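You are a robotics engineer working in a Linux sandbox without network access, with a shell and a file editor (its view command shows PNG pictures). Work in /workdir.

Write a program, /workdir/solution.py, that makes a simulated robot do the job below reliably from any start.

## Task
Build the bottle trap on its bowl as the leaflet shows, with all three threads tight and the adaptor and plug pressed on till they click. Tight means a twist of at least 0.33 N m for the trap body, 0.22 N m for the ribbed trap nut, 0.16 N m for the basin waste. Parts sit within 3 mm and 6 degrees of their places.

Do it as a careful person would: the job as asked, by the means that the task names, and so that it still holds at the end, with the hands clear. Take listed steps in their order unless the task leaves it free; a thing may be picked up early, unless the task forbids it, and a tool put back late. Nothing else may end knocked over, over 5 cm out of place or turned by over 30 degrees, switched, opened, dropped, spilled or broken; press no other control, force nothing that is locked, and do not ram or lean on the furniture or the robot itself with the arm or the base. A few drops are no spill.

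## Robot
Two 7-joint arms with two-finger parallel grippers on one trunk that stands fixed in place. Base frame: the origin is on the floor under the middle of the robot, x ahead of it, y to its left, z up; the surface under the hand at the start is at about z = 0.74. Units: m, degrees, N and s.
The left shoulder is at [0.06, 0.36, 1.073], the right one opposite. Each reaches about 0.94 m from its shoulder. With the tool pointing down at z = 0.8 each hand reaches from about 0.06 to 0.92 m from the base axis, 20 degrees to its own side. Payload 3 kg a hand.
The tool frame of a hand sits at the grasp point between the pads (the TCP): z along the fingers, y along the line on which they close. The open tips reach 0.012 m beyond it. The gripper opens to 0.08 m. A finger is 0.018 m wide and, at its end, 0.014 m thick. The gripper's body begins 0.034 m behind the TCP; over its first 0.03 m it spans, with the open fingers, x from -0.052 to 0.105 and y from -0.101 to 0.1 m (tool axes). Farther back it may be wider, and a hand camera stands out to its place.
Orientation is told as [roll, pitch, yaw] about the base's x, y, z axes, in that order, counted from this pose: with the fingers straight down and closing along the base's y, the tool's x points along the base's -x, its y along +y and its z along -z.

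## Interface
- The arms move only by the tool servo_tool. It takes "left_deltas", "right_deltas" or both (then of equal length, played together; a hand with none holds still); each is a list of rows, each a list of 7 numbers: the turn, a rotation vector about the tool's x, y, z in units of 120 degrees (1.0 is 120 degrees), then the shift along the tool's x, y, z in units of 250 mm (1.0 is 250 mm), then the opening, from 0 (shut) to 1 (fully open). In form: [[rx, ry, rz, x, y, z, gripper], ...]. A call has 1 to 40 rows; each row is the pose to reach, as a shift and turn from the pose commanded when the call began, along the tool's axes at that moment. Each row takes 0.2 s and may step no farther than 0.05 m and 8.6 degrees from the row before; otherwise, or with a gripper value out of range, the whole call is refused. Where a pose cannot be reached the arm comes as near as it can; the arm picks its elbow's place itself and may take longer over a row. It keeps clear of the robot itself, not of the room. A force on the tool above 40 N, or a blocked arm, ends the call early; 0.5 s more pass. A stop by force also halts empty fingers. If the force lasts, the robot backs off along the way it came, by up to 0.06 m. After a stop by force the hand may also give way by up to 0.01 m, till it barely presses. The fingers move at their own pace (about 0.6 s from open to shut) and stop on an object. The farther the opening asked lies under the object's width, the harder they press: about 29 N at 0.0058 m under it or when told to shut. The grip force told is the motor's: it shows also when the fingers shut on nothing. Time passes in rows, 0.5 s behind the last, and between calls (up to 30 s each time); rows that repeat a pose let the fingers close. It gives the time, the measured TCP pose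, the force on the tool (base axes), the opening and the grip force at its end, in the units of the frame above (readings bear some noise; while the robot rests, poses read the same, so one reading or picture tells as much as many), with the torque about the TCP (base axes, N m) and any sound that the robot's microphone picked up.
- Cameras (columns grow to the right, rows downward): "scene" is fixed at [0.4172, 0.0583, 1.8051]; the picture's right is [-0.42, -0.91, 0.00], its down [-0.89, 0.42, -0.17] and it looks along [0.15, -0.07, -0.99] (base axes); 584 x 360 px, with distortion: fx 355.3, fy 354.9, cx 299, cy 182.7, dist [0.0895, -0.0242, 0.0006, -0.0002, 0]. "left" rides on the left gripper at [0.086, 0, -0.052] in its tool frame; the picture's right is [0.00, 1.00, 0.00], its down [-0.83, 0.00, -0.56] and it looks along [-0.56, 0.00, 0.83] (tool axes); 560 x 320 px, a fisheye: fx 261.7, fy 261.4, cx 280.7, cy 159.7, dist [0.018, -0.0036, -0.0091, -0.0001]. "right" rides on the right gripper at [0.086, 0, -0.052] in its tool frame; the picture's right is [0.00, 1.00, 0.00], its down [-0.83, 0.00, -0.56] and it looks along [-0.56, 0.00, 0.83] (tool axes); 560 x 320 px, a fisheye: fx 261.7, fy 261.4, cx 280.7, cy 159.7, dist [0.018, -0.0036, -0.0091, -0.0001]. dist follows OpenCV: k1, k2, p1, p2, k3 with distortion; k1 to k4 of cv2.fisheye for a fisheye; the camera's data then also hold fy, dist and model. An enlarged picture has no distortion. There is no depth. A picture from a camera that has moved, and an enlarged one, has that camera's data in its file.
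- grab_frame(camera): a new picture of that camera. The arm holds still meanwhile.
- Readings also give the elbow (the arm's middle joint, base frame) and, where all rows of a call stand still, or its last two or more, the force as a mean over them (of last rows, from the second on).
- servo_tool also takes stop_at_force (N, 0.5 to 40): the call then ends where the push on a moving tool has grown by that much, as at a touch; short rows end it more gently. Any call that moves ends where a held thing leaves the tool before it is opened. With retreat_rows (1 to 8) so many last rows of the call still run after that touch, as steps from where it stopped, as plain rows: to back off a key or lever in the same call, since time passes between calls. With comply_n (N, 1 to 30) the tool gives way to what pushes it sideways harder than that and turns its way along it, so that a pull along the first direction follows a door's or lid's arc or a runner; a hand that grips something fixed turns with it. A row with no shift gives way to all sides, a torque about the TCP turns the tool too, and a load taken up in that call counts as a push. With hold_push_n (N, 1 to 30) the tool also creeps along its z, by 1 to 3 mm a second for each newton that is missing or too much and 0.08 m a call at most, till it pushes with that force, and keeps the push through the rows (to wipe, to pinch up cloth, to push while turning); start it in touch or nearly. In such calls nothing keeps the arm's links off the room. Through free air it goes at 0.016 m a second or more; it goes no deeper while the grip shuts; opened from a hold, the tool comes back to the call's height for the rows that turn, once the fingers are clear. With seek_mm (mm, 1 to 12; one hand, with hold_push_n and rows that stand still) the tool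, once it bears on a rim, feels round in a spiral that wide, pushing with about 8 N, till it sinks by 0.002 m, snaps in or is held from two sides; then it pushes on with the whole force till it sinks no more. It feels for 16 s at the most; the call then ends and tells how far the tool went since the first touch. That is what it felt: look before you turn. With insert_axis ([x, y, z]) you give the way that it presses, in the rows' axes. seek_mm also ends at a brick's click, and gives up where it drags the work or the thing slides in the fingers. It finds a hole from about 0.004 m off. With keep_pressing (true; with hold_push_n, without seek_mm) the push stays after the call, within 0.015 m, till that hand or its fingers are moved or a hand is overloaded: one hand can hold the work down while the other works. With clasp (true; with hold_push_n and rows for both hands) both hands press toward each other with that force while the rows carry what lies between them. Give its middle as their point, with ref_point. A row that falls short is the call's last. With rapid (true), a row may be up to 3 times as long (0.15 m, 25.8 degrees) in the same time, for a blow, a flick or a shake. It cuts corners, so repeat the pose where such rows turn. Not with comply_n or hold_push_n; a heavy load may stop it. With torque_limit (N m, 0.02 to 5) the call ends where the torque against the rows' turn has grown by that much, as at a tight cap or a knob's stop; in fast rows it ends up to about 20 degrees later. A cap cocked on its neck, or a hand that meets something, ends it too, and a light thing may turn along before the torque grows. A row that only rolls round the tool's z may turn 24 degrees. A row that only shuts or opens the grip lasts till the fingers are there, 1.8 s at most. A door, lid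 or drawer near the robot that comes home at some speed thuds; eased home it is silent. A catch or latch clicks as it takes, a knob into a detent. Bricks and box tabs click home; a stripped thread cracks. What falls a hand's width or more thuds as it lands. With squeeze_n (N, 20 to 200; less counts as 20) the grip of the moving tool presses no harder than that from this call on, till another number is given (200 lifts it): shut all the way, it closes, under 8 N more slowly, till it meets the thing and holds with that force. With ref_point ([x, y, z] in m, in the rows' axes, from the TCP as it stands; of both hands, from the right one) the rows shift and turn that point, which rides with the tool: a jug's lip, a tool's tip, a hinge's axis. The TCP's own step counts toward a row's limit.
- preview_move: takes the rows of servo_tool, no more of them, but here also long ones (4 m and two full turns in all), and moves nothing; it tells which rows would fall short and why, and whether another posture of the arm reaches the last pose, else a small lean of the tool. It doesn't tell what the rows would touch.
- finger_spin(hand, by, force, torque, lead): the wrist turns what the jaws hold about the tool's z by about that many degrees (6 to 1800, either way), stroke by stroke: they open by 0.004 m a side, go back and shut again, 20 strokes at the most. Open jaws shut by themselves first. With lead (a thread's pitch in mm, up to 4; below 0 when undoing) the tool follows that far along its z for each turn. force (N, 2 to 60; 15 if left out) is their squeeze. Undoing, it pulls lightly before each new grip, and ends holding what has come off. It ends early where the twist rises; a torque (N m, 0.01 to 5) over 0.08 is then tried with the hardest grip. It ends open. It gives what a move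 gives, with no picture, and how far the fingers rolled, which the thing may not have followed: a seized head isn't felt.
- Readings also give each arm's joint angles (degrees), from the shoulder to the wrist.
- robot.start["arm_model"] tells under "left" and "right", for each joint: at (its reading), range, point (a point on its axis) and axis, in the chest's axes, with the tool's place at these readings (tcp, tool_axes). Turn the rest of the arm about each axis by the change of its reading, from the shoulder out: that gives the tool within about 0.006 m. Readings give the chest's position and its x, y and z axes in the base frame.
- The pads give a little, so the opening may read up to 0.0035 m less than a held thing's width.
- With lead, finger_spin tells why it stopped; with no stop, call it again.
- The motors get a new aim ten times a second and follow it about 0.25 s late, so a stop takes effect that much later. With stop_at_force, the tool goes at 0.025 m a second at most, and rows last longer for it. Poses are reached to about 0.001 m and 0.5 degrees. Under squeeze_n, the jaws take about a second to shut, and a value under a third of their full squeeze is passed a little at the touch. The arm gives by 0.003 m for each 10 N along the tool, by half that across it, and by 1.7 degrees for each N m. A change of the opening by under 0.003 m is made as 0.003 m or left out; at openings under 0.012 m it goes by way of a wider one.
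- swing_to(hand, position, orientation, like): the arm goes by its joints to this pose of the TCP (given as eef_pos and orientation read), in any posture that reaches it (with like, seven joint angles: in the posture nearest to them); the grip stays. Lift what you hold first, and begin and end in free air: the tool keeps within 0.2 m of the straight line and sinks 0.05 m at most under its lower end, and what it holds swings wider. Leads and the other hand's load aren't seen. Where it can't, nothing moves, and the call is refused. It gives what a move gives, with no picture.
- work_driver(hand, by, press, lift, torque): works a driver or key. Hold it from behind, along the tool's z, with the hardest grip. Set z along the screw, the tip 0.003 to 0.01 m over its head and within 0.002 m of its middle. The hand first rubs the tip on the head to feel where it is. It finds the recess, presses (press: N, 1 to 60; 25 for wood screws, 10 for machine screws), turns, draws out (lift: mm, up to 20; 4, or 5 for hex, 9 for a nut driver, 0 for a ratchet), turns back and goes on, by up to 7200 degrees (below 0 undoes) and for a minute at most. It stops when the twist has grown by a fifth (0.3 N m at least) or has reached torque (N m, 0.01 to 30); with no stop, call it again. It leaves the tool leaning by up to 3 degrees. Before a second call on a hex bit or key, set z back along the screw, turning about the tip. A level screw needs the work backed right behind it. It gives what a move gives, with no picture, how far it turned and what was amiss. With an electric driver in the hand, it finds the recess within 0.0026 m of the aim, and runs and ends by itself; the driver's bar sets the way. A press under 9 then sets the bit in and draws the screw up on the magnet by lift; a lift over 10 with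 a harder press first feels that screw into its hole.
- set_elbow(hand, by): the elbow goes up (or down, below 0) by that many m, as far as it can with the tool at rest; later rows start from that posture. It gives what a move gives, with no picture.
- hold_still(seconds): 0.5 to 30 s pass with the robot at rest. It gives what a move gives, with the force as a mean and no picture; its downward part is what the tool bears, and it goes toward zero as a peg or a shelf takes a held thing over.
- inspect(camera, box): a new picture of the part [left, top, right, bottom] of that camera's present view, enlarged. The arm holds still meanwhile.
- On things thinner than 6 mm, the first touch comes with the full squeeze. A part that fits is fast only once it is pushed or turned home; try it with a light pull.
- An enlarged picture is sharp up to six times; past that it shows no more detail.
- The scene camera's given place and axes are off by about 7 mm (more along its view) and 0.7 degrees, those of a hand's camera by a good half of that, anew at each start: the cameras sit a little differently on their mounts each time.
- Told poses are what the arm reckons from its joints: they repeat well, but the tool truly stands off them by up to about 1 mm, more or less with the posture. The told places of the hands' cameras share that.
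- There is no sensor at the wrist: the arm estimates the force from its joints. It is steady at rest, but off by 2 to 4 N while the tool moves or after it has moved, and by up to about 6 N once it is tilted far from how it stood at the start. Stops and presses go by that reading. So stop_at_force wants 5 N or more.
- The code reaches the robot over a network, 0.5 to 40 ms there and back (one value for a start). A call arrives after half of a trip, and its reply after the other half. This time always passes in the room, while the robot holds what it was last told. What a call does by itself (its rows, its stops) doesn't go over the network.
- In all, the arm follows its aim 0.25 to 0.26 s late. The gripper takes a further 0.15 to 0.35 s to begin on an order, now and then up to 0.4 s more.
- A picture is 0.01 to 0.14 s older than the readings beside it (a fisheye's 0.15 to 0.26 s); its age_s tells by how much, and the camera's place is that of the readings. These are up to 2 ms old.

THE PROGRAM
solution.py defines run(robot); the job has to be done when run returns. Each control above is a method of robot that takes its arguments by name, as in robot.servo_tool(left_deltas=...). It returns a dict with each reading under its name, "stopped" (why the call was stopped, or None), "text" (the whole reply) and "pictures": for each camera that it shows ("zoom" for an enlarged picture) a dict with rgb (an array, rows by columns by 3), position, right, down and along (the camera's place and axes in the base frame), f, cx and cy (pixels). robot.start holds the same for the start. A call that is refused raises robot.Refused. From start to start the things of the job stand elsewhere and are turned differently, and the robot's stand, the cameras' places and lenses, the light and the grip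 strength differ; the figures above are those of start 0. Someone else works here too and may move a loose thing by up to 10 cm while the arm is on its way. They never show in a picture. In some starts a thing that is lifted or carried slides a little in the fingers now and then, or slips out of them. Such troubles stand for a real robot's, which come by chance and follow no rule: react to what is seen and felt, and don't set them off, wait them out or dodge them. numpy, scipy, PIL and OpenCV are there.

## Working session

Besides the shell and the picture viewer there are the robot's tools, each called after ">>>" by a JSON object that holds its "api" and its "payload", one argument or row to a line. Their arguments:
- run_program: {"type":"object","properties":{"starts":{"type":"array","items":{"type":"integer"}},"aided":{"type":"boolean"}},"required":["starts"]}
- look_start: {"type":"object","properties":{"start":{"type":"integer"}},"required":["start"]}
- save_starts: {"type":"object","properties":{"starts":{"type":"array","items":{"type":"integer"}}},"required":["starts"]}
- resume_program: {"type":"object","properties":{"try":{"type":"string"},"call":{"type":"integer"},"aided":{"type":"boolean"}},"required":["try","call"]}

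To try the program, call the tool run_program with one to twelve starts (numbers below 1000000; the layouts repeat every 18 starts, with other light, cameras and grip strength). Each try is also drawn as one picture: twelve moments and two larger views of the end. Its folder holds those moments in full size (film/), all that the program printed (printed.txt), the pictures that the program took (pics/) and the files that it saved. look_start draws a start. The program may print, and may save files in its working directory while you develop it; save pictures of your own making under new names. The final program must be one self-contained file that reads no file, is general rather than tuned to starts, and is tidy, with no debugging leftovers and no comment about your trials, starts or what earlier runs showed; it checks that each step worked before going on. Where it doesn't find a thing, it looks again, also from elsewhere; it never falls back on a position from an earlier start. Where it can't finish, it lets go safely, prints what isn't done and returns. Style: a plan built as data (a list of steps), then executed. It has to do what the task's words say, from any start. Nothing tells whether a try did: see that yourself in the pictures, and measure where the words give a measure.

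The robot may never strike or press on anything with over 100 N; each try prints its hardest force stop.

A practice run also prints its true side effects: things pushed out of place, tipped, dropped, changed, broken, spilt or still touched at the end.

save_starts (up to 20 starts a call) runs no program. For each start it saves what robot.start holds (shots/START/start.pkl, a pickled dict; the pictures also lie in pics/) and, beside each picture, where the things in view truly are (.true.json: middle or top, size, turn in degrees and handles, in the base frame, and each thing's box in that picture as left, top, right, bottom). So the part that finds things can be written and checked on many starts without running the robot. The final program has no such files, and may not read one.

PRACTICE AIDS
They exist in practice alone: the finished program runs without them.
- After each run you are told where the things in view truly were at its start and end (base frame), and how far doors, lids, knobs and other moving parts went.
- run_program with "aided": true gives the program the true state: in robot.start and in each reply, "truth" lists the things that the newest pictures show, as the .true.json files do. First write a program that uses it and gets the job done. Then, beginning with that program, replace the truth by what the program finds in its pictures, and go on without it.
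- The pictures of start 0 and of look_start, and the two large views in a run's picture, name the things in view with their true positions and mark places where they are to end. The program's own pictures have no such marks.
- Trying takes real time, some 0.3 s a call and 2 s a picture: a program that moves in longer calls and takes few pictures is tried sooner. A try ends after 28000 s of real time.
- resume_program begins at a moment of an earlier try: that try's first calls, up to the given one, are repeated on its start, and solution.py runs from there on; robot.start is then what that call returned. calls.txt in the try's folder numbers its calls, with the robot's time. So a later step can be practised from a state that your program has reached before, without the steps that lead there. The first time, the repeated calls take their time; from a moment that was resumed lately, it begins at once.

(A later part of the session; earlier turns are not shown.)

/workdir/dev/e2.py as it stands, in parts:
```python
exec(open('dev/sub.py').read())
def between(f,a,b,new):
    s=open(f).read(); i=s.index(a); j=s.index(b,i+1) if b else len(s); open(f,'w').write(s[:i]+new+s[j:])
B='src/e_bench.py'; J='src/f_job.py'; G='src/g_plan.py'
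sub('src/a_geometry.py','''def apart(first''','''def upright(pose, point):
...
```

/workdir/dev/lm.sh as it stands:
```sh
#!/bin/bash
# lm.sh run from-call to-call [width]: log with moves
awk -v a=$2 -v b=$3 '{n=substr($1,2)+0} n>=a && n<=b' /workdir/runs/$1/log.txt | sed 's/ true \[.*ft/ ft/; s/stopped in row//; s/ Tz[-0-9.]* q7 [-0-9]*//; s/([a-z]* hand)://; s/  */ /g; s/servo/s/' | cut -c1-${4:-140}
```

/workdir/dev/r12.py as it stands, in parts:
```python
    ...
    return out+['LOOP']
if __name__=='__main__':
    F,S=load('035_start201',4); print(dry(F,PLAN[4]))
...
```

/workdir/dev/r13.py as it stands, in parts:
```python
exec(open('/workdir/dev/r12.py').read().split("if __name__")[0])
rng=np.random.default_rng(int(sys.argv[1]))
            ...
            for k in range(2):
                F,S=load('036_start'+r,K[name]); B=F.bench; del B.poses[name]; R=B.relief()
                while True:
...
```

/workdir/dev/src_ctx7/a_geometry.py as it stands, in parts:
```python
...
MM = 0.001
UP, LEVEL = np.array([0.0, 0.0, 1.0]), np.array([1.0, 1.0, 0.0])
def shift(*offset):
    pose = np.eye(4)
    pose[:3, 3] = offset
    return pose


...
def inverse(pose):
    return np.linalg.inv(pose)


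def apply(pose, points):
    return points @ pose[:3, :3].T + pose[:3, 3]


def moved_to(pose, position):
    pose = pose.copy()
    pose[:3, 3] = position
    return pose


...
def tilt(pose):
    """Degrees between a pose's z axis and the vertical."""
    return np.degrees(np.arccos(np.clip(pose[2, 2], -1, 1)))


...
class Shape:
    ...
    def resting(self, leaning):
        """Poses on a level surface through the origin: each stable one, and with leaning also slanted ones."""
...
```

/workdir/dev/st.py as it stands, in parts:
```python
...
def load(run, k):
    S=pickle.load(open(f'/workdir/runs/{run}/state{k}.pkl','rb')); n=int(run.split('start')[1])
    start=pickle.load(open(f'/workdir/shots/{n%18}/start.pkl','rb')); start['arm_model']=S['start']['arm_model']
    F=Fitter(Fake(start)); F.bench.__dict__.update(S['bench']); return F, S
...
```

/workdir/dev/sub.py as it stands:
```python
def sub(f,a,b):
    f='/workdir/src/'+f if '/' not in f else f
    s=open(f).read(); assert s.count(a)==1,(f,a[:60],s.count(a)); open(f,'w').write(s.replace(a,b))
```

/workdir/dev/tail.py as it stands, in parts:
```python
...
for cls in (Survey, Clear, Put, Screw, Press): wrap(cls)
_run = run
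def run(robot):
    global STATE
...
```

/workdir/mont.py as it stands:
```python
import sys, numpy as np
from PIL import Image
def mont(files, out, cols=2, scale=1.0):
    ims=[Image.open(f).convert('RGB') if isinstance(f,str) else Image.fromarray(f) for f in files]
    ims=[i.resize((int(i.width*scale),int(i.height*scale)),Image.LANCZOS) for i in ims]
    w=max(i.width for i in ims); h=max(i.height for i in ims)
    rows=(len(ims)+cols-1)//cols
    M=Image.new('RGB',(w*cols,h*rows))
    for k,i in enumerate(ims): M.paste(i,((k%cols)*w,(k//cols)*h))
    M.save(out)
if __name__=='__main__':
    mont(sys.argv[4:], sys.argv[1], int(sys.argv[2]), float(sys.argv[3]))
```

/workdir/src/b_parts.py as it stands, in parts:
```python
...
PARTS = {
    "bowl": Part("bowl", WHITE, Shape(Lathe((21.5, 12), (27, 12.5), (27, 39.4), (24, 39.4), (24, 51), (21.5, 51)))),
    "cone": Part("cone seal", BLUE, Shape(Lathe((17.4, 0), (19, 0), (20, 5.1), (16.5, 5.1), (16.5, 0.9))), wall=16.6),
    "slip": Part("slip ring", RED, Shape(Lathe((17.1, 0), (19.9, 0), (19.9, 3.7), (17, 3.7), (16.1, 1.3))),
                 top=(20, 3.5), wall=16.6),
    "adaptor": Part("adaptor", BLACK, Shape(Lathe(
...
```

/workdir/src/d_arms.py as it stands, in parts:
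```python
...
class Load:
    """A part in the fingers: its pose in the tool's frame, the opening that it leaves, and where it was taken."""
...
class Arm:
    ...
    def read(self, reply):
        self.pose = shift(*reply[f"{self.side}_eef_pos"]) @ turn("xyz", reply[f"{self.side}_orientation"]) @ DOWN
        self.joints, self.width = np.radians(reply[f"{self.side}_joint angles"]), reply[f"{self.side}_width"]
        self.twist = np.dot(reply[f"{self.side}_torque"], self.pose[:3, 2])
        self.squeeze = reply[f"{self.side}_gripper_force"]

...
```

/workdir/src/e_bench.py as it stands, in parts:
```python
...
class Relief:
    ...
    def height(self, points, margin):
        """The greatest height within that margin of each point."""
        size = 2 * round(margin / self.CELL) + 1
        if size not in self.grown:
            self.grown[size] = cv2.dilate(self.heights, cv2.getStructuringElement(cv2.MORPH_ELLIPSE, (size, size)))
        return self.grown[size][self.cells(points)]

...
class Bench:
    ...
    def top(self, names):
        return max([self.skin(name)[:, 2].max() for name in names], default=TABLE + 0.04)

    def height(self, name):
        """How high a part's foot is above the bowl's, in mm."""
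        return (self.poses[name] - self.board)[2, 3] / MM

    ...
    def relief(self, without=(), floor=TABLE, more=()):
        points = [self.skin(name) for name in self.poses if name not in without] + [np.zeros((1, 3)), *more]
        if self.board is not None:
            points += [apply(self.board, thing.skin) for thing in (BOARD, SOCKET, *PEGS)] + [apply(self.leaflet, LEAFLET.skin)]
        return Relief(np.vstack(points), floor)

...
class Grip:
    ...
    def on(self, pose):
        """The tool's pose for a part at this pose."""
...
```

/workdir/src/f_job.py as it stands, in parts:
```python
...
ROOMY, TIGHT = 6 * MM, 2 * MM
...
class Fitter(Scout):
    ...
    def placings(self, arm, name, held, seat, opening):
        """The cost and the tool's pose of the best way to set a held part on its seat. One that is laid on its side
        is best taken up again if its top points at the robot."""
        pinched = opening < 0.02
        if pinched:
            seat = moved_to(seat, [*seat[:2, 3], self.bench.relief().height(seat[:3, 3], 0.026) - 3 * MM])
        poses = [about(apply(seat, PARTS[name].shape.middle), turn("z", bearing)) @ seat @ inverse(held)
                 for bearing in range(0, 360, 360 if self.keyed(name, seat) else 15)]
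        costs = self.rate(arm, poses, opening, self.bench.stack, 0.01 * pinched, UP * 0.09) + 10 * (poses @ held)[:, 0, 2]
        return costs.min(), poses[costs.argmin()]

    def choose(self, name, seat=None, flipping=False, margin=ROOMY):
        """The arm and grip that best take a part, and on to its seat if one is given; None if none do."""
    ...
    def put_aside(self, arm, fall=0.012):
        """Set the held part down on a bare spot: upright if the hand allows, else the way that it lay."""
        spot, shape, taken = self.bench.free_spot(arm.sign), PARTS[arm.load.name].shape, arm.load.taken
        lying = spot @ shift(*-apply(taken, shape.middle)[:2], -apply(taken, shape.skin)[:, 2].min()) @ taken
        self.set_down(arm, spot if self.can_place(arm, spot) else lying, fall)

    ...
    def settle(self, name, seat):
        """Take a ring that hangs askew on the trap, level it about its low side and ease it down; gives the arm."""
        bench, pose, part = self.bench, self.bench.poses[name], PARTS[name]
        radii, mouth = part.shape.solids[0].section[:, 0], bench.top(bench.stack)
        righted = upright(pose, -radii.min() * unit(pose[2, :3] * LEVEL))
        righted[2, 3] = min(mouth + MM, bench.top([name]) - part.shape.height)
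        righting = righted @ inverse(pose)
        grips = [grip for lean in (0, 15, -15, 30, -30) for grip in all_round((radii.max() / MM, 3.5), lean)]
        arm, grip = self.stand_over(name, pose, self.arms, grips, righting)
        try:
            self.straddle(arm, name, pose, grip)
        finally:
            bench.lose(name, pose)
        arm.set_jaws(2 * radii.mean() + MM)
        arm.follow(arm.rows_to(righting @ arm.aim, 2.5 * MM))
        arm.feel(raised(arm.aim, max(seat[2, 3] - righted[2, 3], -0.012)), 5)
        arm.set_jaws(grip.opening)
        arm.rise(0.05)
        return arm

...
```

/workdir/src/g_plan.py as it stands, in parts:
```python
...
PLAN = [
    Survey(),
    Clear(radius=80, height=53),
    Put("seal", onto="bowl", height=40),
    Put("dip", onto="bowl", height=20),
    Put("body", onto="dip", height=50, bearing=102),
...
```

```bash
cd /workdir; dev/lm.sh 038_start217 208 261 150 | grep -v "choose\|===" | cut -c1-135; for r in 216 218 220 222 223 225 226; do echo "$r: $(awk '/=== /{on=($4==7)} on' runs/038_start$r/log.txt | grep -E 'ov[0-9]*_cone' | tail -n 3 | sed 's/.*tilt//; s/ true.*ft//' | tr '\n' ' ')"; done; python3 mont.py view/a.png 4 0.55 runs/038_start217/ov059_cone.jpg runs/038_start217/ov060_cone.jpg runs/038_start217/ov062_cone.jpg runs/038_start217/ov064_cone.jpg
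```

```text
[208 541s] ov057_cone share 0.73 moved [ 0.6 -0.3 -1.3] err [ 0.3 0.7 -1. ] tilt 1/1 ft [0.947, 0.953]
[208 541s] ov058_pipe share 0.71 moved [-0.3 0.2 -0.1] err [-0.4 0.5 -0.5] tilt 0/0 ft [0.82, 0.908]
[209 543s] . r s3 [639.7 -34.7 929.6] [ -1. -0.6 -29.8] w4.8 g21 F[ 0.6 -0.1 0.3] 
[210 544s] . r s12 [640. -34.4 919.6] [ -1. -0.5 -29.8] w4.8 g21 F[ 0.2 -0.6 0.5] 6 TOUCH
[211 546s] . r s2 [639.9 -34.4 919.6] [ -1. -0.5 -29.8] w11.8 g0 F[ 0.2 -0.5 0.1] 
[212 547s] . r s4 [640.1 -34.6 950. ] [ -1. -0.5 -29.8] w11.8 g0 F[ 0.9 -1.2 0.1] 
[213 549s] . r s8 [624.3 -44.9 978.2] [ -0.1 -0.4 -31.2] w11.8 g0 F[-0.5 0.6 0.2] 
[214 549s] ov059_cone share 0.98 moved [ 0.1 0.1 29.2] err [-0.5 1.2 -1.4] tilt 16/16 ft [0.895, 0.915]
[215 553s] . r s8 [632.1 -48.9 978.8] [ -1.9 -1.3 -60.5] w11.8 g0 F[-0.5 0.1 1.6] 
[216 555s] . r s2 [631.9 -48.4 978.3] [ -2. -1.4 -60.5] w57.5 g0 F[ 0.3 0.1 -0.4] 
[217 556s] . r s2 [632. -48.3 953. ] [ -2.1 -1.4 -60.5] w57.5 g0 F[ 0.4 -0.7 -0.2] 
[218 560s] . r s19 [632.2 -48.6 908.1] [ -2. -1.4 -60.5] w57.5 g0 F[ 0.5 -0.2 -0.3] 
[219 562s] . r s2 [632.3 -48.6 908.1] [ -2. -1.4 -60.5] w39.1 g12 F[ 0.5 -0.2 -0.4] 
[220 563s] . r s3 [633.1 -50. 914.9] [ 0.1 14.7 -59.9] w36.1 g0 F[0. 0.6 0.3] 3 the held thing left the tool; the commanded pose is now
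[221 564s] . r s8 [633.5 -50.1 910.5] [ 0.1 14.7 -60. ] w36.1 g0 F[-0.2 0.2 0.6] 5 TOUCH
[222 566s] . r s2 [633.4 -50.1 910.5] [ 0.1 14.7 -60. ] w58.2 g0 F[-0.2 0.2 0.7] 
[223 567s] . r s5 [633.5 -50.3 960.6] [ 0.1 14.7 -60. ] w58.2 g0 F[ 0.4 -0.4 0.9] 
[224 569s] . r s8 [624.6 -44.6 978.6] [ 0.2 0. -31.5] w58.2 g0 F[ 0.2 0. -1.2] 
[225 569s] ov060_cone share 0.96 moved [ 0.6 1.1 30. ] err [-0.3 1. -0.6] tilt 17/18 ft [0.895, 0.916]
[225 569s] MISHAP the cone seal does not sit right
[226 572s] . r s10 [623.6 -49.4 978.5] [ 0. -0.1 -1.3] w58.2 g0 F[ 0.2 0.1 -0.2] 
[227 572s] ov061_cone share 0.93 moved [ 1.3 1.1 29. ] err [ 0.3 1. -1.6] tilt 18/18 ft [0.895, 0.916]
[228 577s] . r s9 [633.4 -47.7 977.8] [ -1.5 -2.6 -30.4] w58.2 g0 F[0.7 0.2 1.2] 
[229 578s] . r s2 [632.9 -48.3 953.4] [ -1.5 -2.6 -30.3] w58.2 g0 F[0.4 0.1 0.3] 
[230 582s] . r s19 [633.4 -48.3 908.6] [ -1.5 -2.6 -30.3] w58.2 g0 F[ 0.9 -0.1 0.9] 
[231 584s] . r s2 [633.5 -48.3 908.7] [ -1.5 -2.6 -30.3] w38.6 g11 F[ 0.9 -0.1 0.9] 
[232 585s] . r s3 [635.1 -49.1 914.4] [ 0.1 14.8 -30. ] w36.1 g0 F[0.5 0.4 0.8] 3 the held thing left the tool; the commanded pose is n
[233 587s] . r s8 [635.2 -49.2 906.1] [ 0.1 14.8 -30. ] w37.8 g7 F[ 0.9 0.2 -0.7] 8 TOUCH
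[234 588s] . r s2 [635.2 -49.2 906.1] [ 0.1 14.8 -30. ] w57.8 g0 F[ 0.9 0.4 -0.8] 
[235 590s] . r s5 [634.7 -48.8 956.1] [ 0.1 14.8 -30. ] w57.8 g0 F[0.1 0.2 0.5] 
[236 592s] . r s9 [624.6 -44.6 979. ] [ -0.1 0.1 -31.5] w57.8 g0 F[ 0.5 0.2 -1.4] 
[237 592s] ov062_cone share 0.93 moved [ 0.2 0.2 28.8] err [ 0.6 0.4 -1.8] tilt 18/18 ft [0.896, 0.915]
[237 592s] MISHAP the cone seal does not sit right
[238 595s] . r s8 [624.6 -44.5 978.8] [ -0.1 0.1 -31.5] w57.8 g0 F[-0.1 -0.2 0. ] 
[239 595s] ov063_cone share 0.92 moved [-0.1 0.5 29. ] err [ 0.4 0.7 -1.6] tilt 18/18 ft [0.896, 0.915]
[240 603s] . r s27 [632. -46.5 978.3] [ 2.1 18. 104.9] w57.8 g0 F[ 0.6 -0.3 -1.2] 
[241 604s] . r s2 [631.8 -46.6 952.7] [ 2.1 18. 104.9] w57.8 g0 F[ 0.6 0.3 -0.2] 
[242 609s] . r s19 [632.2 -46.7 908.2] [ 2.1 18. 104.9] w57.8 g0 F[ 0.6 -1.4 -0.1] 
[243 610s] . r s2 [632.2 -46.6 908.2] [ 2.1 18. 104.9] w38.6 g8 F[ 0.6 -1.4 -0.2] 
[244 611s] . r s3 [633.1 -49.6 914.8] [ 0. 0. 104.8] w37.0 g2 F[ 0. 1. -0.4] 3 the held thing left the tool; the commanded pose is now 
[245 613s] . r s8 [633. -49.5 910.2] [ 0.1 0. 104.8] w38.0 g5 F[ 0.9 0.2 -0.5] 6 TOUCH
[246 614s] . r s2 [633. -49.5 910.2] [ 0.1 0. 104.8] w58.0 g0 F[ 0.9 0.3 -0.4] 
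[247 616s] . r s5 [632.5 -49.6 960.7] [ 0. 0. 104.8] w58.0 g0 F[ 0.2 0.4 -0.8] 
[248 620s] . r s20 [641.8 -49.7 978.8] [ 0.1 0.1 178.4] w58.0 g0 F[0.7 1. 0.4] 
[249 620s] ov064_cone share 0.94 moved [-0.3 1.3 28.1] err [-1.1 0.5 -1.5] tilt 13/13 ft [0.896, 0.913]
[249 620s] MISHAP the cone seal does not sit right
[250 624s] . r s14 [641.6 -50.3 978.4] [ -0.1 0. 178.5] w58.0 g0 F[-0.3 0.9 0.8] 
[251 624s] ov065_cone share 0.95 moved [-0.2 1.2 28.3] err [-1. 0.4 -1.3] tilt 13/13 ft [0.896, 0.913]
[252 633s] . r s30 [631.1 -49.5 977.5] [ -1.9 -13. 30.1] w58.0 g0 F[0.4 0.1 0.4] 
[253 634s] . r s2 [630.8 -48.8 952.7] [ -1.9 -13. 30.1] w58.0 g0 F[-0.8 -0.6 -0.7] 
[254 638s] . r s19 [630.7 -49.2 907.3] [ -1.9 -13. 30.1] w58.0 g0 F[ 0.2 -0.1 0.6] 
[255 640s] . r s2 [630.7 -49.2 907.3] [ -1.9 -13. 30.1] w38.9 g11 F[0.4 0. 0.7] 
[256 641s] . r s3 [632.3 -47.5 912.5] [ 0. -0.1 29.9] w37.6 g6 F[ 0.5 -0.4 -0.7] 
[257 642s] . r s8 [632.8 -47.8 911. ] [ 0. -0.2 29.9] w37.6 g6 F[ 0.6 0.3 -0.2] 4 TOUCH
[258 644s] . r s2 [632.8 -47.8 911. ] [ 0. -0.2 29.9] w57.5 g0 F[ 0.7 0.2 -0.2] 
[259 645s] . r s5 [632.4 -48.3 961.4] [ 0. -0.2 29.9] w57.5 g0 F[ 0.7 0.1 -0.3] 
[260 648s] . r s10 [624.1 -53.7 978.6] [-0.1 -0.1 28.4] w57.5 g0 F[-0.2 -1. 0.1] 
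[261 648s] ov066_cone share 0.92 moved [-0.9 -0.1 -1.1] err [-1. 0.4 -0.5] tilt 4/0 ft [0.872, 0.877]
[261 648s] done: err [-1. 0.4 0.6] tilt 0/0 ft [0.872, 0.877]
[261 648s] ASIDE slip
216:  2/2 [0.946, 0.952]  14/14 [0.896, 0.914]  2/0 [0.872, 0.877] 
218:  0/1 [0.947, 0.953]  32/33 [0.891, 0.92]  3/0 [0.872, 0.877] 
220:  1/0 [0.752, 0.757]  1/1 [0.947, 0.953]  2/0 [0.872, 0.877] 
222:  1/0 [0.761, 0.766]  2/1 [0.947, 0.953]  2/0 [0.872, 0.877] 
223:  0/0 [0.752, 0.757]  1/1 [0.946, 0.951]  1/0 [0.872, 0.877] 
225:  1/0 [0.946, 0.952]  16/16 [0.896, 0.915]  1/0 [0.872, 0.877] 
226:  1/0 [0.752, 0.757]  1/1 [0.947, 0.952]  1/0 [0.872, 0.877] 
```

View /workdir/view/a.png

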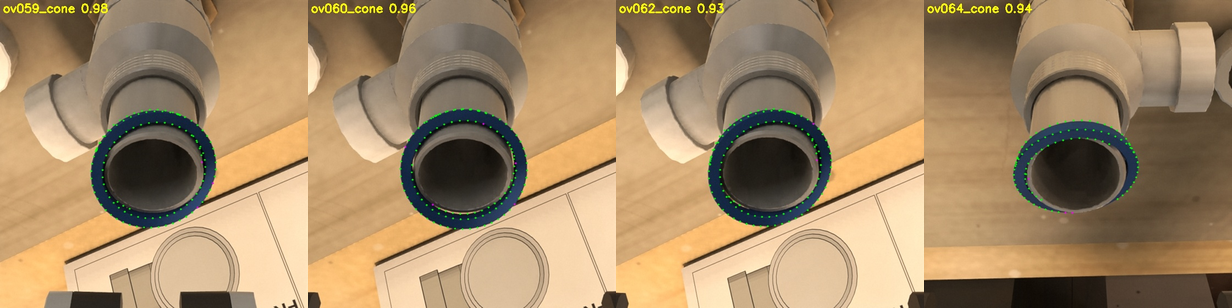

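```bash
cd /workdir; cat > /tmp/e1.py <<'E'
exec(open('dev/sub.py').read())
sub('f_job.py','''        pinched = opening < 0.02
        if pinched:
            seat = moved_to(seat, [*seat[:2, 3], self.bench.relief().height(seat[:3, 3], 0.026) - 3 * MM])
''','''        leeway = 0.01 * bool(PARTS[name].wall)
        if opening < 0.02:
            seat = moved_to(seat, [*seat[:2, 3], self.bench.relief().height(seat[:3, 3], 0.026) - 3 * MM])
''')
sub('f_job.py','self.bench.stack, 0.01 * pinched, UP * 0.09)','self.bench.stack, leeway, UP * 0.09)')
sub('f_job.py','min(mouth + MM, bench.top([name]) - part.shape.height)','min(mouth - MM, bench.top([name]) - part.shape.height)')
E
python3 /tmp/e1.py; cat > dev/r14.py <<'E'
exec(open('/workdir/dev/r12.py').read().split("if __name__")[0])
rng=np.random.default_rng(int(sys.argv[1]))
K={s.name:i for i,s in enumerate(PLAN) if isinstance(s,Put)}
def aside(F,name):
    B=F.bench; seat=PLAN[K[name]].seat(B)
    c=next(filter(None,(F.choose(name,g,f,m) for m in (ROOMY,TIGHT) for g,f in ((seat,False),(None,False),(None,True)))),None)
    if not c: return 'NOWAY'
    arm,grip=c; pose=B.poses.pop(name); arm.load=Load(name,inverse(grip.on(pose))@pose,2e-3*grip.band[0] if not grip.pinch else .004,pose); out=[]
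    F.set_down=lambda arm,seat,fall: out.append(f'{F.placings(arm,name,arm.load.pose,seat,arm.load.opening)[0]:.0f}/{tilt(seat):.0f}')
    F.put_aside(arm); return out[0]
for name in sys.argv[2:]:
    sh=PARTS[name].shape; kinds={}
    for p in sh.resting([]): kinds.setdefault(round(tilt(p)),[]).append(p)
    print(name,'as laid out',[aside(load('036_start'+r,K[name])[0],name) for r in ('202','203','206','212')],end=' ')
    for t,st in kinds.items():
        if PARTS[name].wall and t: continue
        out=[]
        for r in ('202','203','206','212'):
            F,S=load('036_start'+r,K[name]); B=F.bench; del B.poses[name]; R=B.relief()
            while True:
                p=apply(B.board,np.array([rng.uniform(-.17,.1),rng.uniform(-.38,.38),0]))
                if R.height(p,.05)<.755: break
            B.poses[name]=shift(*p)@st[rng.integers(len(st))]; out.append(aside(F,name))
        print('|',t,*out,end=' ')
    print(flush=True)
E
export OMP_NUM_THREADS=1; python3 dev/r14.py 1 seal cone slip dip body > /tmp/a.txt 2>&1 & python3 dev/r14.py 1 pipe nut adaptor waste plug > /tmp/b.txt 2>&1; wait; cat /tmp/a.txt /tmp/b.txt
```

```text
seal as laid out ['0/0', '0/0', '0/0', '0/0'] | 0 0/0 0/0 0/0 0/0 
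cone as laid out ['1/0', '0/0', '0/0', '1/0'] | 0 0/0 0/0 0/0 0/0 
slip as laid out ['0/0', '0/0', '0/0', '0/0'] | 0 1/0 0/0 0/0 0/0 
dip as laid out ['0/0', '0/0', '0/0', '0/0'] | 0 0/0 0/0 0/0 0/0 | 180 1/180 0/180 0/180 0/180 | 72 1/0 1/0 1/0 0/0 | 118 -7/118 -6/118 -0/118 inf/118 
body as laid out ['1/0', '1/0', '1/0', '1/0'] | 0 0/0 0/0 0/0 0/0 | 180 0/180 0/180 0/180 0/180 | 91 -9/91 1/0 1/0 1/0 
pipe as laid out ['0/0', '0/0', '0/0', '0/0'] | 0 0/0 0/0 0/0 0/0 | 180 0/0 0/0 0/0 0/0 | 90 1/0 1/0 1/0 1/0 
nut as laid out ['1/0', '0/0', '1/0', '1/0'] | 0 1/0 0/0 0/0 0/0 | 180 1/180 0/180 0/180 0/180 | 90 -8/90 -8/90 -8/90 -9/90 
adaptor as laid out ['0/0', '0/0', '0/0', '0/0'] | 0 0/0 0/0 0/0 0/0 | 180 0/180 0/180 0/180 1/180 | 81 -9/81 -8/81 -8/81 -8/81 
waste as laid out ['0/0', '0/0', '0/0', '0/0'] | 0 0/0 0/0 0/0 0/0 | 180 0/180 0/180 0/180 0/180 | 79 -9/79 1/0 -8/79 1/0 
plug as laid out ['0/0', '0/0', '1/0', '0/0'] | 0 0/0 0/0 0/0 0/0 | 180 1/180 0/180 0/180 0/180 | 50 1/0 1/0 1/0 0/0 
```

```bash
cd /workdir; cat > /tmp/e1.py <<'E'
exec(open('dev/sub.py').read())
sub('f_job.py','''-apply(taken, shape.skin)[:, 2].min()) @ taken''','''3 * MM - apply(taken, shape.skin)[:, 2].min()) @ taken''')
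E
python3 /tmp/e1.py; OMP_NUM_THREADS=1 python3 dev/r14.py 1 seal cone slip dip | tail -1; python3 - <<'E'
p='/workdir/dev/tail.py'; s=open(p).read()
if '_print' not in s:
    s=s.replace("_run = run\n","_run, _print = run, print\ndef print(*a, **k):\n    if k or not str(a[0]).startswith(('While', 'Not done')): _print(*a, **k)\n")
open(p,'w').write(s)
E
./build.sh tail
```

```text
dip as laid out ['0/0', '0/0', '0/0', '0/0'] | 0 0/0 0/0 0/0 0/0 | 180 0/180 0/180 0/180 0/180 | 72 1/0 1/0 1/0 0/0 | 118 -7/118 -6/118 -0/118 inf/118 
1799 solution.py
```

>>> {"api": "run_program", "payload": {
  "starts": [228,229,230,231,232,233,237,238,241,242],
  "aided": true
}}

```text
start 228: the program ran to its end; ended at 1196 s after 435 calls; force stops 1, the hardest at 40 N; side effects: none; picture: runs/039_start228/film.png
truly, at the start (base frame, m): bowl seal middle [0.573, 0.25, 0.763], turned -90.0 degrees; dip tube middle [0.761, -0.104, 0.776], turned 124.0 degrees; inlet pipe middle [0.673, 0.115, 0.796], turned 100.0 degrees; cone seal middle [0.573, -0.15, 0.763], turned -90.0 degrees; slip ring middle [0.743, 0.15, 0.763], turned -90.0 degrees; trap body middle [0.706, -0.302, 0.778], turned -65.0 degrees; ribbed trap nut middle [0.808, 0.121, 0.758], turned 88.0 degrees; waste adaptor middle [0.508, -0.297, 0.77], turned 79.0 degrees; basin waste middle [0.726, 0.382, 0.776], turned 12.0 degrees; click plug middle [0.737, 0.272, 0.769], turned 119.0 degrees; trap bowl middle [0.683, 0.0, 0.778], turned -90.0 degrees; bottle trap board middle [0.648, 0.0, 0.759], turned -90.0 degrees
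truly, at the end (base frame, m): bowl seal middle [0.683, 0.0, 0.794], turned -61.0 degrees; dip tube middle [0.683, 0.0, 0.796], turned 120.0 degrees; inlet pipe middle [0.683, 0.0, 0.864], turned 101.0 degrees; cone seal middle [0.683, 0.0, 0.874], turned -28.0 degrees; slip ring middle [0.684, 0.0, 0.878], turned -89.0 degrees; trap body middle [0.683, -0.014, 0.833], turned -91.0 degrees; ribbed trap nut middle [0.683, 0.0, 0.873], turned -89.0 degrees; waste adaptor middle [0.683, 0.0, 0.908], turned 83.0 degrees; basin waste middle [0.683, 0.0, 0.936], turned 12.0 degrees; click plug middle [0.683, 0.0, 0.953], turned 120.0 degrees
truly, parts that move: bench leaf turns from 0 (shut) to 90 (open) degrees: -0 at the start, -0 to -0 on the way, -0 at the end
While trying to put the cone seal onto the inlet pipe: the fingers missed the cone seal.
While trying to put the cone seal onto the inlet pipe: there is no way to take the cone seal.
While trying to put the cone seal onto the inlet pipe: the fingers missed the cone seal.
While trying to put the cone seal onto the inlet pipe: the cone seal does not sit right.
The bottle trap is built.

start 229: the program ran to its end; ended at 1054 s after 385 calls; force stops 0; side effects: none; picture: runs/039_start229/film.png
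truly, at the start (base frame, m): bowl seal middle [0.423, 0.15, 0.763], turned -90.0 degrees; dip tube middle [0.58, -0.171, 0.776], turned -158.0 degrees; inlet pipe middle [0.473, 0.058, 0.796], turned -23.0 degrees; cone seal middle [0.423, -0.25, 0.763], turned -90.0 degrees; slip ring middle [0.593, 0.05, 0.763], turned -90.0 degrees; trap body middle [0.469, -0.424, 0.778], turned 147.0 degrees; ribbed trap nut middle [0.415, -0.149, 0.762], turned -102.0 degrees; waste adaptor middle [0.602, -0.329, 0.77], turned 78.0 degrees; basin waste middle [0.596, 0.239, 0.776], turned 85.0 degrees; click plug middle [0.539, 0.136, 0.769], turned 144.0 degrees; trap bowl middle [0.533, -0.1, 0.778], turned -90.0 degrees; bottle trap board middle [0.498, -0.1, 0.759], turned -90.0 degrees; bottle trap leaflet middle [0.764, -0.207, 0.873], turned -88.0 degrees
truly, at the end (base frame, m): bowl seal middle [0.533, -0.101, 0.794], turned -92.0 degrees; dip tube middle [0.533, -0.101, 0.796], turned -159.0 degrees; inlet pipe middle [0.533, -0.101, 0.864], turned -22.0 degrees; cone seal middle [0.533, -0.101, 0.874], turned -83.0 degrees; slip ring middle [0.533, -0.1, 0.878], turned -103.0 degrees; trap body middle [0.533, -0.114, 0.833], turned -92.0 degrees; ribbed trap nut middle [0.533, -0.1, 0.873], turned 61.0 degrees; waste adaptor middle [0.533, -0.101, 0.908], turned 75.0 degrees; basin waste middle [0.533, -0.101, 0.936], turned 86.0 degrees; click plug middle [0.533, -0.101, 0.953], turned 143.0 degrees
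The bottle trap is built.

start 230: the program ran to its end; ended at 1034 s after 399 calls; force stops 0; side effects: none; picture: runs/039_start230/film.png
truly, at the start (base frame, m): bowl seal middle [0.473, 0.15, 0.763], turned -90.0 degrees; dip tube middle [0.486, -0.176, 0.776], turned 95.0 degrees; inlet pipe middle [0.606, -0.034, 0.796], turned -78.0 degrees; cone seal middle [0.473, -0.25, 0.763], turned -90.0 degrees; slip ring middle [0.643, 0.05, 0.763], turned -90.0 degrees; trap body middle [0.513, -0.334, 0.778], turned -167.0 degrees; ribbed trap nut middle [0.663, -0.143, 0.762], turned -27.0 degrees; waste adaptor middle [0.553, -0.429, 0.77], turned -80.0 degrees; basin waste middle [0.619, 0.129, 0.776], turned 69.0 degrees; click plug middle [0.481, 0.243, 0.769], turned 113.0 degrees; trap bowl middle [0.583, -0.1, 0.778], turned -90.0 degrees; bottle trap board middle [0.548, -0.1, 0.759], turned -90.0 degrees; bottle trap leaflet middle [0.846, -0.085, 0.873], turned -91.0 degrees
truly, at the end (base frame, m): bowl seal middle [0.584, -0.1, 0.794], turned -87.0 degrees; dip tube middle [0.583, -0.1, 0.796], turned 96.0 degrees; inlet pipe middle [0.584, -0.101, 0.864], turned 71.0 degrees; cone seal middle [0.583, -0.1, 0.874], turned -43.0 degrees; slip ring middle [0.583, -0.101, 0.878], turned -83.0 degrees; trap body middle [0.584, -0.114, 0.834], turned -89.0 degrees; ribbed trap nut middle [0.583, -0.1, 0.873], turned 143.0 degrees; waste adaptor middle [0.584, -0.101, 0.908], turned -79.0 degrees; basin waste middle [0.619, 0.129, 0.776], turned 69.0 degrees; click plug middle [0.481, 0.243, 0.769], turned 113.0 degrees
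truly, parts that move: bench leaf turns from 0 (shut) to 90 (open) degrees: -0 at the start, -0 to -0 on the way, -0 at the end
While trying to put the inlet pipe onto the trap body: the inlet pipe slipped out of the fingers.
While trying to put the cone seal onto the inlet pipe: the fingers missed the cone seal.
While trying to press the adaptor on till it clicks: the adaptor did not click home.
While trying to press the adaptor on till it clicks: the adaptor did not click home.
While trying to press the adaptor on till it clicks: the adaptor did not click home.
While trying to press the adaptor on till it clicks: the adaptor did not click home.
While trying to press the adaptor on till it clicks: the adaptor did not click home.
While trying to press the adaptor on till it clicks: the adaptor did not click home.
While trying to press the adaptor on till it clicks: the adaptor did not click home.
While trying to press the adaptor on till it clicks: the adaptor did not click home.
Not done: press the adaptor on till it clicks.
Not done: put the basin waste onto the adaptor.
Not done: screw the basin waste tight.
Not done: put the plug onto the basin waste.
Not done: press the plug on till it clicks.

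start 231: the program ran to its end; ended at 1017 s after 379 calls; force stops 0; side effects: none; picture: runs/039_start231/film.png
truly, at the start (base frame, m): bowl seal middle [0.573, 0.25, 0.763], turned -90.0 degrees; dip tube middle [0.527, 0.083, 0.776], turned 106.0 degrees; inlet pipe middle [0.599, 0.091, 0.796], turned 85.0 degrees; cone seal middle [0.573, -0.15, 0.763], turned -90.0 degrees; slip ring middle [0.743, 0.15, 0.763], turned -90.0 degrees; trap body middle [0.67, -0.317, 0.778], turned 58.0 degrees; ribbed trap nut middle [0.679, -0.085, 0.762], turned -177.0 degrees; waste adaptor middle [0.569, -0.334, 0.77], turned -53.0 degrees; basin waste middle [0.538, 0.371, 0.776], turned -133.0 degrees; click plug middle [0.761, 0.282, 0.769], turned 153.0 degrees; trap bowl middle [0.683, 0.0, 0.778], turned -90.0 degrees; bottle trap board middle [0.648, 0.0, 0.759], turned -90.0 degrees; bottle trap leaflet middle [0.93, 0.021, 0.873], turned -89.0 degrees
truly, at the end (base frame, m): bowl seal middle [0.683, 0.0, 0.794], turned -106.0 degrees; dip tube middle [0.684, 0.0, 0.796], turned 105.0 degrees; inlet pipe middle [0.683, 0.0, 0.864], turned 87.0 degrees; cone seal middle [0.683, 0.0, 0.874], turned -82.0 degrees; slip ring middle [0.683, 0.0, 0.878], turned -78.0 degrees; trap body middle [0.684, -0.014, 0.834], turned -87.0 degrees; ribbed trap nut middle [0.683, 0.0, 0.873], turned -3.0 degrees; waste adaptor middle [0.683, 0.0, 0.908], turned -53.0 degrees; basin waste middle [0.683, 0.0, 0.936], turned -133.0 degrees; click plug middle [0.683, 0.0, 0.953], turned 153.0 degrees
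The bottle trap is built.

start 232: the program ran to its end; ended at 1039 s after 391 calls; force stops 0; side effects: none; picture: runs/039_start232/film.png
truly, at the start (base frame, m): bowl seal middle [0.623, 0.2, 0.763], turned -90.0 degrees; dip tube middle [0.584, 0.124, 0.776], turned -104.0 degrees; inlet pipe middle [0.659, -0.018, 0.796], turned -99.0 degrees; cone seal middle [0.623, -0.2, 0.763], turned -90.0 degrees; slip ring middle [0.793, 0.1, 0.763], turned -90.0 degrees; trap body middle [0.723, -0.298, 0.778], turned 36.0 degrees; ribbed trap nut middle [0.585, -0.13, 0.762], turned 84.0 degrees; waste adaptor middle [0.592, -0.356, 0.77], turned -45.0 degrees; basin waste middle [0.638, 0.323, 0.776], turned -7.0 degrees; click plug middle [0.783, 0.315, 0.769], turned -74.0 degrees; trap bowl middle [0.733, -0.05, 0.778], turned -90.0 degrees; bottle trap board middle [0.698, -0.05, 0.759], turned -90.0 degrees
truly, at the end (base frame, m): bowl seal middle [0.733, -0.05, 0.794], turned -76.0 degrees; dip tube middle [0.734, -0.05, 0.796], turned -107.0 degrees; inlet pipe middle [0.734, -0.05, 0.864], turned -102.0 degrees; cone seal middle [0.734, -0.05, 0.874], turned -95.0 degrees; slip ring middle [0.734, -0.05, 0.878], turned -98.0 degrees; trap body middle [0.733, -0.064, 0.833], turned -92.0 degrees; ribbed trap nut middle [0.734, -0.05, 0.873], turned -112.0 degrees; waste adaptor middle [0.734, -0.05, 0.908], turned -46.0 degrees; basin waste middle [0.734, -0.05, 0.936], turned 127.0 degrees; click plug middle [0.734, -0.05, 0.953], turned -74.0 degrees
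The bottle trap is built.

start 233: the program ran to its end; ended at 1097 s after 403 calls; force stops 0; side effects: none; picture: runs/039_start233/film.png
truly, at the start (base frame, m): bowl seal middle [0.423, 0.3, 0.763], turned -90.0 degrees; dip tube middle [0.584, -0.022, 0.776], turned 43.0 degrees; inlet pipe middle [0.52, 0.235, 0.796], turned 47.0 degrees; cone seal middle [0.423, -0.1, 0.763], turned -90.0 degrees; slip ring middle [0.593, 0.2, 0.763], turned -90.0 degrees; trap body middle [0.487, -0.221, 0.778], turned 49.0 degrees; ribbed trap nut middle [0.352, 0.078, 0.762], turned -37.0 degrees; waste adaptor middle [0.365, -0.215, 0.77], turned -170.0 degrees; basin waste middle [0.613, 0.289, 0.776], turned -172.0 degrees; click plug middle [0.557, 0.416, 0.769], turned -36.0 degrees; trap bowl middle [0.533, 0.05, 0.778], turned -90.0 degrees; bottle trap board middle [0.498, 0.05, 0.759], turned -90.0 degrees; bottle trap leaflet middle [0.789, 0.153, 0.873], turned -92.0 degrees
truly, at the end (base frame, m): bowl seal middle [0.534, 0.05, 0.794], turned -89.0 degrees; dip tube middle [0.533, 0.05, 0.796], turned 44.0 degrees; inlet pipe middle [0.533, 0.051, 0.864], turned 40.0 degrees; cone seal middle [0.533, 0.05, 0.874], turned -91.0 degrees; slip ring middle [0.533, 0.05, 0.878], turned -94.0 degrees; trap body middle [0.533, 0.036, 0.833], turned -90.0 degrees; ribbed trap nut middle [0.533, 0.05, 0.873], turned 126.0 degrees; waste adaptor middle [0.533, 0.051, 0.908], turned -172.0 degrees; basin waste middle [0.533, 0.051, 0.936], turned -175.0 degrees; click plug middle [0.533, 0.051, 0.953], turned -35.0 degrees
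truly, parts that move: bench leaf turns from 0 (shut) to 90 (open) degrees: -0 at the start, -0 to -0 on the way, -0 at the end
While trying to put the slip ring onto the inlet pipe: the slip ring does not sit right.
The bottle trap is built.

start 237: the program ran to its end; ended at 1203 s after 432 calls; force stops 0; side effects: none; picture: runs/039_start237/film.png
truly, at the start (base frame, m): bowl seal middle [0.423, 0.25, 0.763], turned -90.0 degrees; dip tube middle [0.742, 0.227, 0.764], turned 178.0 degrees; inlet pipe middle [0.473, -0.024, 0.796], turned 98.0 degrees; cone seal middle [0.423, -0.15, 0.763], turned -90.0 degrees; slip ring middle [0.593, 0.15, 0.763], turned -90.0 degrees; trap body middle [0.365, -0.301, 0.777], turned -22.0 degrees; ribbed trap nut middle [0.439, 0.072, 0.762], turned 99.0 degrees; waste adaptor middle [0.618, -0.257, 0.77], turned 87.0 degrees; basin waste middle [0.595, 0.363, 0.776], turned 53.0 degrees; click plug middle [0.424, 0.377, 0.769], turned -117.0 degrees; trap bowl middle [0.533, 0.0, 0.778], turned -90.0 degrees; bottle trap board middle [0.498, 0.0, 0.759], turned -90.0 degrees; bottle trap leaflet middle [0.792, -0.026, 0.873], turned -88.0 degrees
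truly, at the end (base frame, m): bowl seal middle [0.533, 0.0, 0.794], turned -81.0 degrees; dip tube middle [0.533, 0.0, 0.796], turned -137.0 degrees; inlet pipe middle [0.533, 0.0, 0.864], turned 96.0 degrees; cone seal middle [0.533, 0.0, 0.874], turned -85.0 degrees; slip ring middle [0.533, 0.0, 0.878], turned -82.0 degrees; trap body middle [0.533, -0.014, 0.833], turned -91.0 degrees; ribbed trap nut middle [0.533, 0.0, 0.873], turned -93.0 degrees; waste adaptor middle [0.533, 0.0, 0.908], turned 87.0 degrees; basin waste middle [0.533, 0.0, 0.936], turned 53.0 degrees; click plug middle [0.533, 0.0, 0.953], turned -117.0 degrees
The bottle trap is built.

start 238: the program ran to its end; ended at 1098 s after 394 calls; force stops 0; side effects: none; picture: runs/039_start238/film.png
truly, at the start (base frame, m): bowl seal middle [0.423, 0.2, 0.763], turned -90.0 degrees; dip tube middle [0.385, -0.021, 0.776], turned -88.0 degrees; inlet pipe middle [0.498, 0.043, 0.796], turned 136.0 degrees; cone seal middle [0.423, -0.2, 0.763], turned -90.0 degrees; slip ring middle [0.593, 0.1, 0.763], turned -90.0 degrees; trap body middle [0.558, -0.349, 0.778], turned 77.0 degrees; ribbed trap nut middle [0.658, -0.097, 0.758], turned 126.0 degrees; waste adaptor middle [0.391, -0.373, 0.77], turned 61.0 degrees; basin waste middle [0.515, 0.179, 0.776], turned -105.0 degrees; click plug middle [0.551, 0.312, 0.769], turned 38.0 degrees; trap bowl middle [0.533, -0.05, 0.778], turned -90.0 degrees; bottle trap board middle [0.498, -0.05, 0.759], turned -90.0 degrees; bottle trap leaflet middle [0.8, -0.05, 0.873], turned -90.0 degrees
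truly, at the end (base frame, m): bowl seal middle [0.533, -0.05, 0.794], turned -86.0 degrees; dip tube middle [0.534, -0.05, 0.796], turned -88.0 degrees; inlet pipe middle [0.534, -0.05, 0.864], turned 136.0 degrees; cone seal middle [0.534, -0.05, 0.874], turned -95.0 degrees; slip ring middle [0.534, -0.05, 0.878], turned -93.0 degrees; trap body middle [0.533, -0.064, 0.833], turned -91.0 degrees; ribbed trap nut middle [0.534, -0.05, 0.873], turned 81.0 degrees; waste adaptor middle [0.534, -0.05, 0.908], turned 63.0 degrees; basin waste middle [0.534, -0.05, 0.936], turned -99.0 degrees; click plug middle [0.534, -0.05, 0.953], turned 38.0 degrees
truly, parts that move: bench leaf turns from 0 (shut) to 90 (open) degrees: -0 at the start, -0 to -0 on the way, -0 at the end
The bottle trap is built.

start 241: the program ran to its end; ended at 1134 s after 423 calls; force stops 0; side effects: none; picture: runs/039_start241/film.png
truly, at the start (base frame, m): bowl seal middle [0.623, 0.25, 0.763], turned -90.0 degrees; dip tube middle [0.817, -0.084, 0.776], turned -39.0 degrees; inlet pipe middle [0.696, 0.076, 0.796], turned -14.0 degrees; cone seal middle [0.623, -0.15, 0.763], turned -90.0 degrees; slip ring middle [0.793, 0.15, 0.763], turned -90.0 degrees; trap body middle [0.762, -0.33, 0.778], turned -99.0 degrees; ribbed trap nut middle [0.544, 0.046, 0.76], turned 178.0 degrees; waste adaptor middle [0.689, -0.287, 0.77], turned -180.0 degrees; basin waste middle [0.696, 0.287, 0.776], turned 175.0 degrees; click plug middle [0.618, 0.382, 0.769], turned -54.0 degrees; trap bowl middle [0.733, 0.0, 0.778], turned -90.0 degrees; bottle trap board middle [0.698, 0.0, 0.759], turned -90.0 degrees
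truly, at the end (base frame, m): bowl seal middle [0.733, 0.0, 0.794], turned -76.0 degrees; dip tube middle [0.734, 0.0, 0.796], turned -39.0 degrees; inlet pipe middle [0.733, 0.0, 0.864], turned -12.0 degrees; cone seal middle [0.733, 0.0, 0.874], turned -95.0 degrees; slip ring middle [0.733, 0.0, 0.878], turned -95.0 degrees; trap body middle [0.733, -0.014, 0.833], turned -90.0 degrees; ribbed trap nut middle [0.733, 0.0, 0.873], turned -121.0 degrees; waste adaptor middle [0.733, 0.0, 0.908], turned -180.0 degrees; basin waste middle [0.733, 0.0, 0.936], turned 176.0 degrees; click plug middle [0.733, 0.0, 0.953], turned 21.0 degrees
truly, parts that move: bench leaf turns from 0 (shut) to 90 (open) degrees: -0 at the start, -0 to -0 on the way, -0 at the end
The bottle trap is built.

start 242: the program ran to its end; ended at 1013 s after 400 calls; force stops 0; side effects: none; picture: runs/039_start242/film.png
truly, at the start (base frame, m): bowl seal middle [0.623, 0.1, 0.763], turned -90.0 degrees; dip tube middle [0.584, -0.015, 0.776], turned 165.0 degrees; inlet pipe middle [0.667, 0.003, 0.796], turned 98.0 degrees; cone seal middle [0.623, -0.3, 0.763], turned -90.0 degrees; slip ring middle [0.793, 0.0, 0.763], turned -90.0 degrees; trap body middle [0.691, -0.474, 0.778], turned -52.0 degrees; ribbed trap nut middle [0.66, -0.19, 0.762], turned 145.0 degrees; waste adaptor middle [0.57, -0.478, 0.77], turned 73.0 degrees; basin waste middle [0.574, 0.183, 0.776], turned 80.0 degrees; click plug middle [0.788, 0.157, 0.769], turned 17.0 degrees; trap bowl middle [0.733, -0.15, 0.778], turned -90.0 degrees; bottle trap board middle [0.698, -0.15, 0.759], turned -90.0 degrees
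truly, at the end (base frame, m): bowl seal middle [0.733, -0.149, 0.794], turned -91.0 degrees; dip tube middle [0.733, -0.149, 0.796], turned 162.0 degrees; inlet pipe middle [0.733, -0.15, 0.864], turned 98.0 degrees; cone seal middle [0.732, -0.149, 0.874], turned -89.0 degrees; trap body middle [0.732, -0.164, 0.833], turned -91.0 degrees; ribbed trap nut middle [0.733, -0.15, 0.873], turned -54.0 degrees; waste adaptor middle [0.733, -0.15, 0.908], turned 71.0 degrees; basin waste middle [0.733, -0.15, 0.936], turned 80.0 degrees; click plug middle [0.733, -0.15, 0.953], turned 55.0 degrees
The bottle trap is built.
```

```bash
cd /workdir; a=$(grep -m1 "=== 11 " runs/039_start230/log.txt | sed 's/^\[\([0-9]*\).*/\1/'); dev/lm.sh 039_start230 $((a+7)) $((a+27)) 200 | grep -v choose; grep -h "heard" runs/039_start230/log.txt | sed 's/.*q7//' | sort | uniq -c; grep "done:" runs/039_start242/log.txt | sed -n 7p; grep -c "slip" runs/039_start242/printed.txt
```

```text
[313 836s] . r s4 [ 552.7 -428.6 814.2] [ 0. -0.1 -30.2] w48.1 g35 F[-0.9 -2.2 0.2] 
[314 840s] . r s16 [582.6 -99.8 978.6] [ 0.1 0.1 -30. ] w48.1 g34 F[-0.6 -1.6 0.7] 
[315 840s] ov078_adaptor share 0.62 moved [-0.4 0.9 0.2] err [-0.5 0.7 -0.3] tilt 1/0 ft [0.947, 0.983]
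[315 840s] ov079_adaptor share 0.64 moved [ 0. 0.5 -0.1] err [-0.1 0.3 -0.5] tilt 1/0 ft [0.947, 0.983]
[315 840s] ov080_pipe share 0.61 moved [ 0.3 -0.1 -0. ] err [ 0.3 -0.1 -0.5] tilt 0/180 ft [0.82, 0.908]
[316 842s] . r s3 [ 582.6 -100.5 948.8] [ 0.2 -0.7 -30. ] w48.1 g35 F[-0.4 -0.6 1. ] 
[317 845s] . r s11 [582.5 -99.9 929.2] [ 0.2 -0.7 -30. ] w48.1 g35 F[-1.2 -1.4 1.3] 
[318 846s] . r s2 [582.5 -99.9 929.3] [ 0.2 -0.7 -30. ] w64.1 g0 F[-1.2 -1.4 1.5] 
[319 847s] . r s3 [ 582.5 -100.2 959.3] [ 0.2 -0.7 -30. ] w64.1 g0 F[-1.5 -1. 0.3] 
[320 850s] . r s8 [ 575.1 -95. 1004.5] [ -0.2 0.1 -33.5] w64.1 g0 F[-2. -1.5 0. ] 
[321 850s] ov081_adaptor share 0.75 moved [ 0.2 -0.3 -12.1] err [ 0.5 -0.2 -1.6] tilt 1/0 ft [0.89, 0.926]
[321 850s] done: err [ 0.5 -0.2 -1.6] tilt 0/0 ft [0.89, 0.926]
[321 850s] === 12 press the adaptor on till it clicks (try 0) real 1790s cpu 76s
[322 856s] . r s21 [ 359.6 -560.3 1150. ] [ 0.2 0.1 -30.1] w64.1 g0 F[-0.8 0. -0.2] 
[323 862s] . l s27 [ 583.3 -100.8 990.6] [ 0.1 -0.1 29.9] w64.9 g0 F[ 0.4 -0.5 -0.3] 
[324 864s] . l s10 [ 574.9 -103. 992.8] [ 0.1 0.1 18.7] w64.9 g0 F[ 0.4 -1.6 -0.2] 
[325 864s] ov082_adaptor share 0.76 moved [-0.5 -0.5 1.4] err [ 0.1 -0.7 -0.2] tilt 0/0 ft [0.89, 0.926]
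[326 866s] . l s4 [ 583.2 -100.8 957.1] [ 0.2 0.2 30.1] w64.9 g0 F[-0.7 -0.3 1.4] 
[327 868s] . l s2 [ 583.1 -100.8 957.2] [ 0.1 -0.3 30.1] w35.9 g0 F[-1. 0.1 0.6] 
[328 868s] . l s2 [ 583.3 -100.8 941.8] [ 0.1 -0.3 30.1] w35.9 g0 F[-0.8 0.5 0.4] 
[329 873s] . l s23 [ 584. -101.7 937.9] [ 0. -0.2 30.2] w35.9 g0 F[-1.3 -0.3 3. ] 21 TOUCH
[330 875s] . l s5 [ 583.2 -100.2 986.6] [ 0.1 -0.2 30.2] w35.9 g0 F[ 0.3 -0.6 1.1] 
[331 877s] . l s10 [ 574.8 -103.2 993.8] [ 0. 0. 18.9] w35.9 g0 F[ 0.8 -0.5 0.4] 
[332 877s] ov083_adaptor share 0.74 moved [0.3 0. 0.2] err [-0.7 0.3 -0.1] tilt 0/0 ft [0.89, 0.926]
[332 877s] MISHAP the adaptor did not click home
[332 877s] === 12 press the adaptor on till it clicks (try 1) real 1842s cpu 78s
[333 881s] . l s10 [ 583.3 -100.9 991.2] [0. 0.2 0.1] w35.9 g0 F[-1.3 -0.4 0.8] 
[238 543s] done: err [0.1 0.9 0.9] tilt 0/0 true [ 734. -150.  878.] yaw -157.0 ft [0.877, 0.88]
0
```

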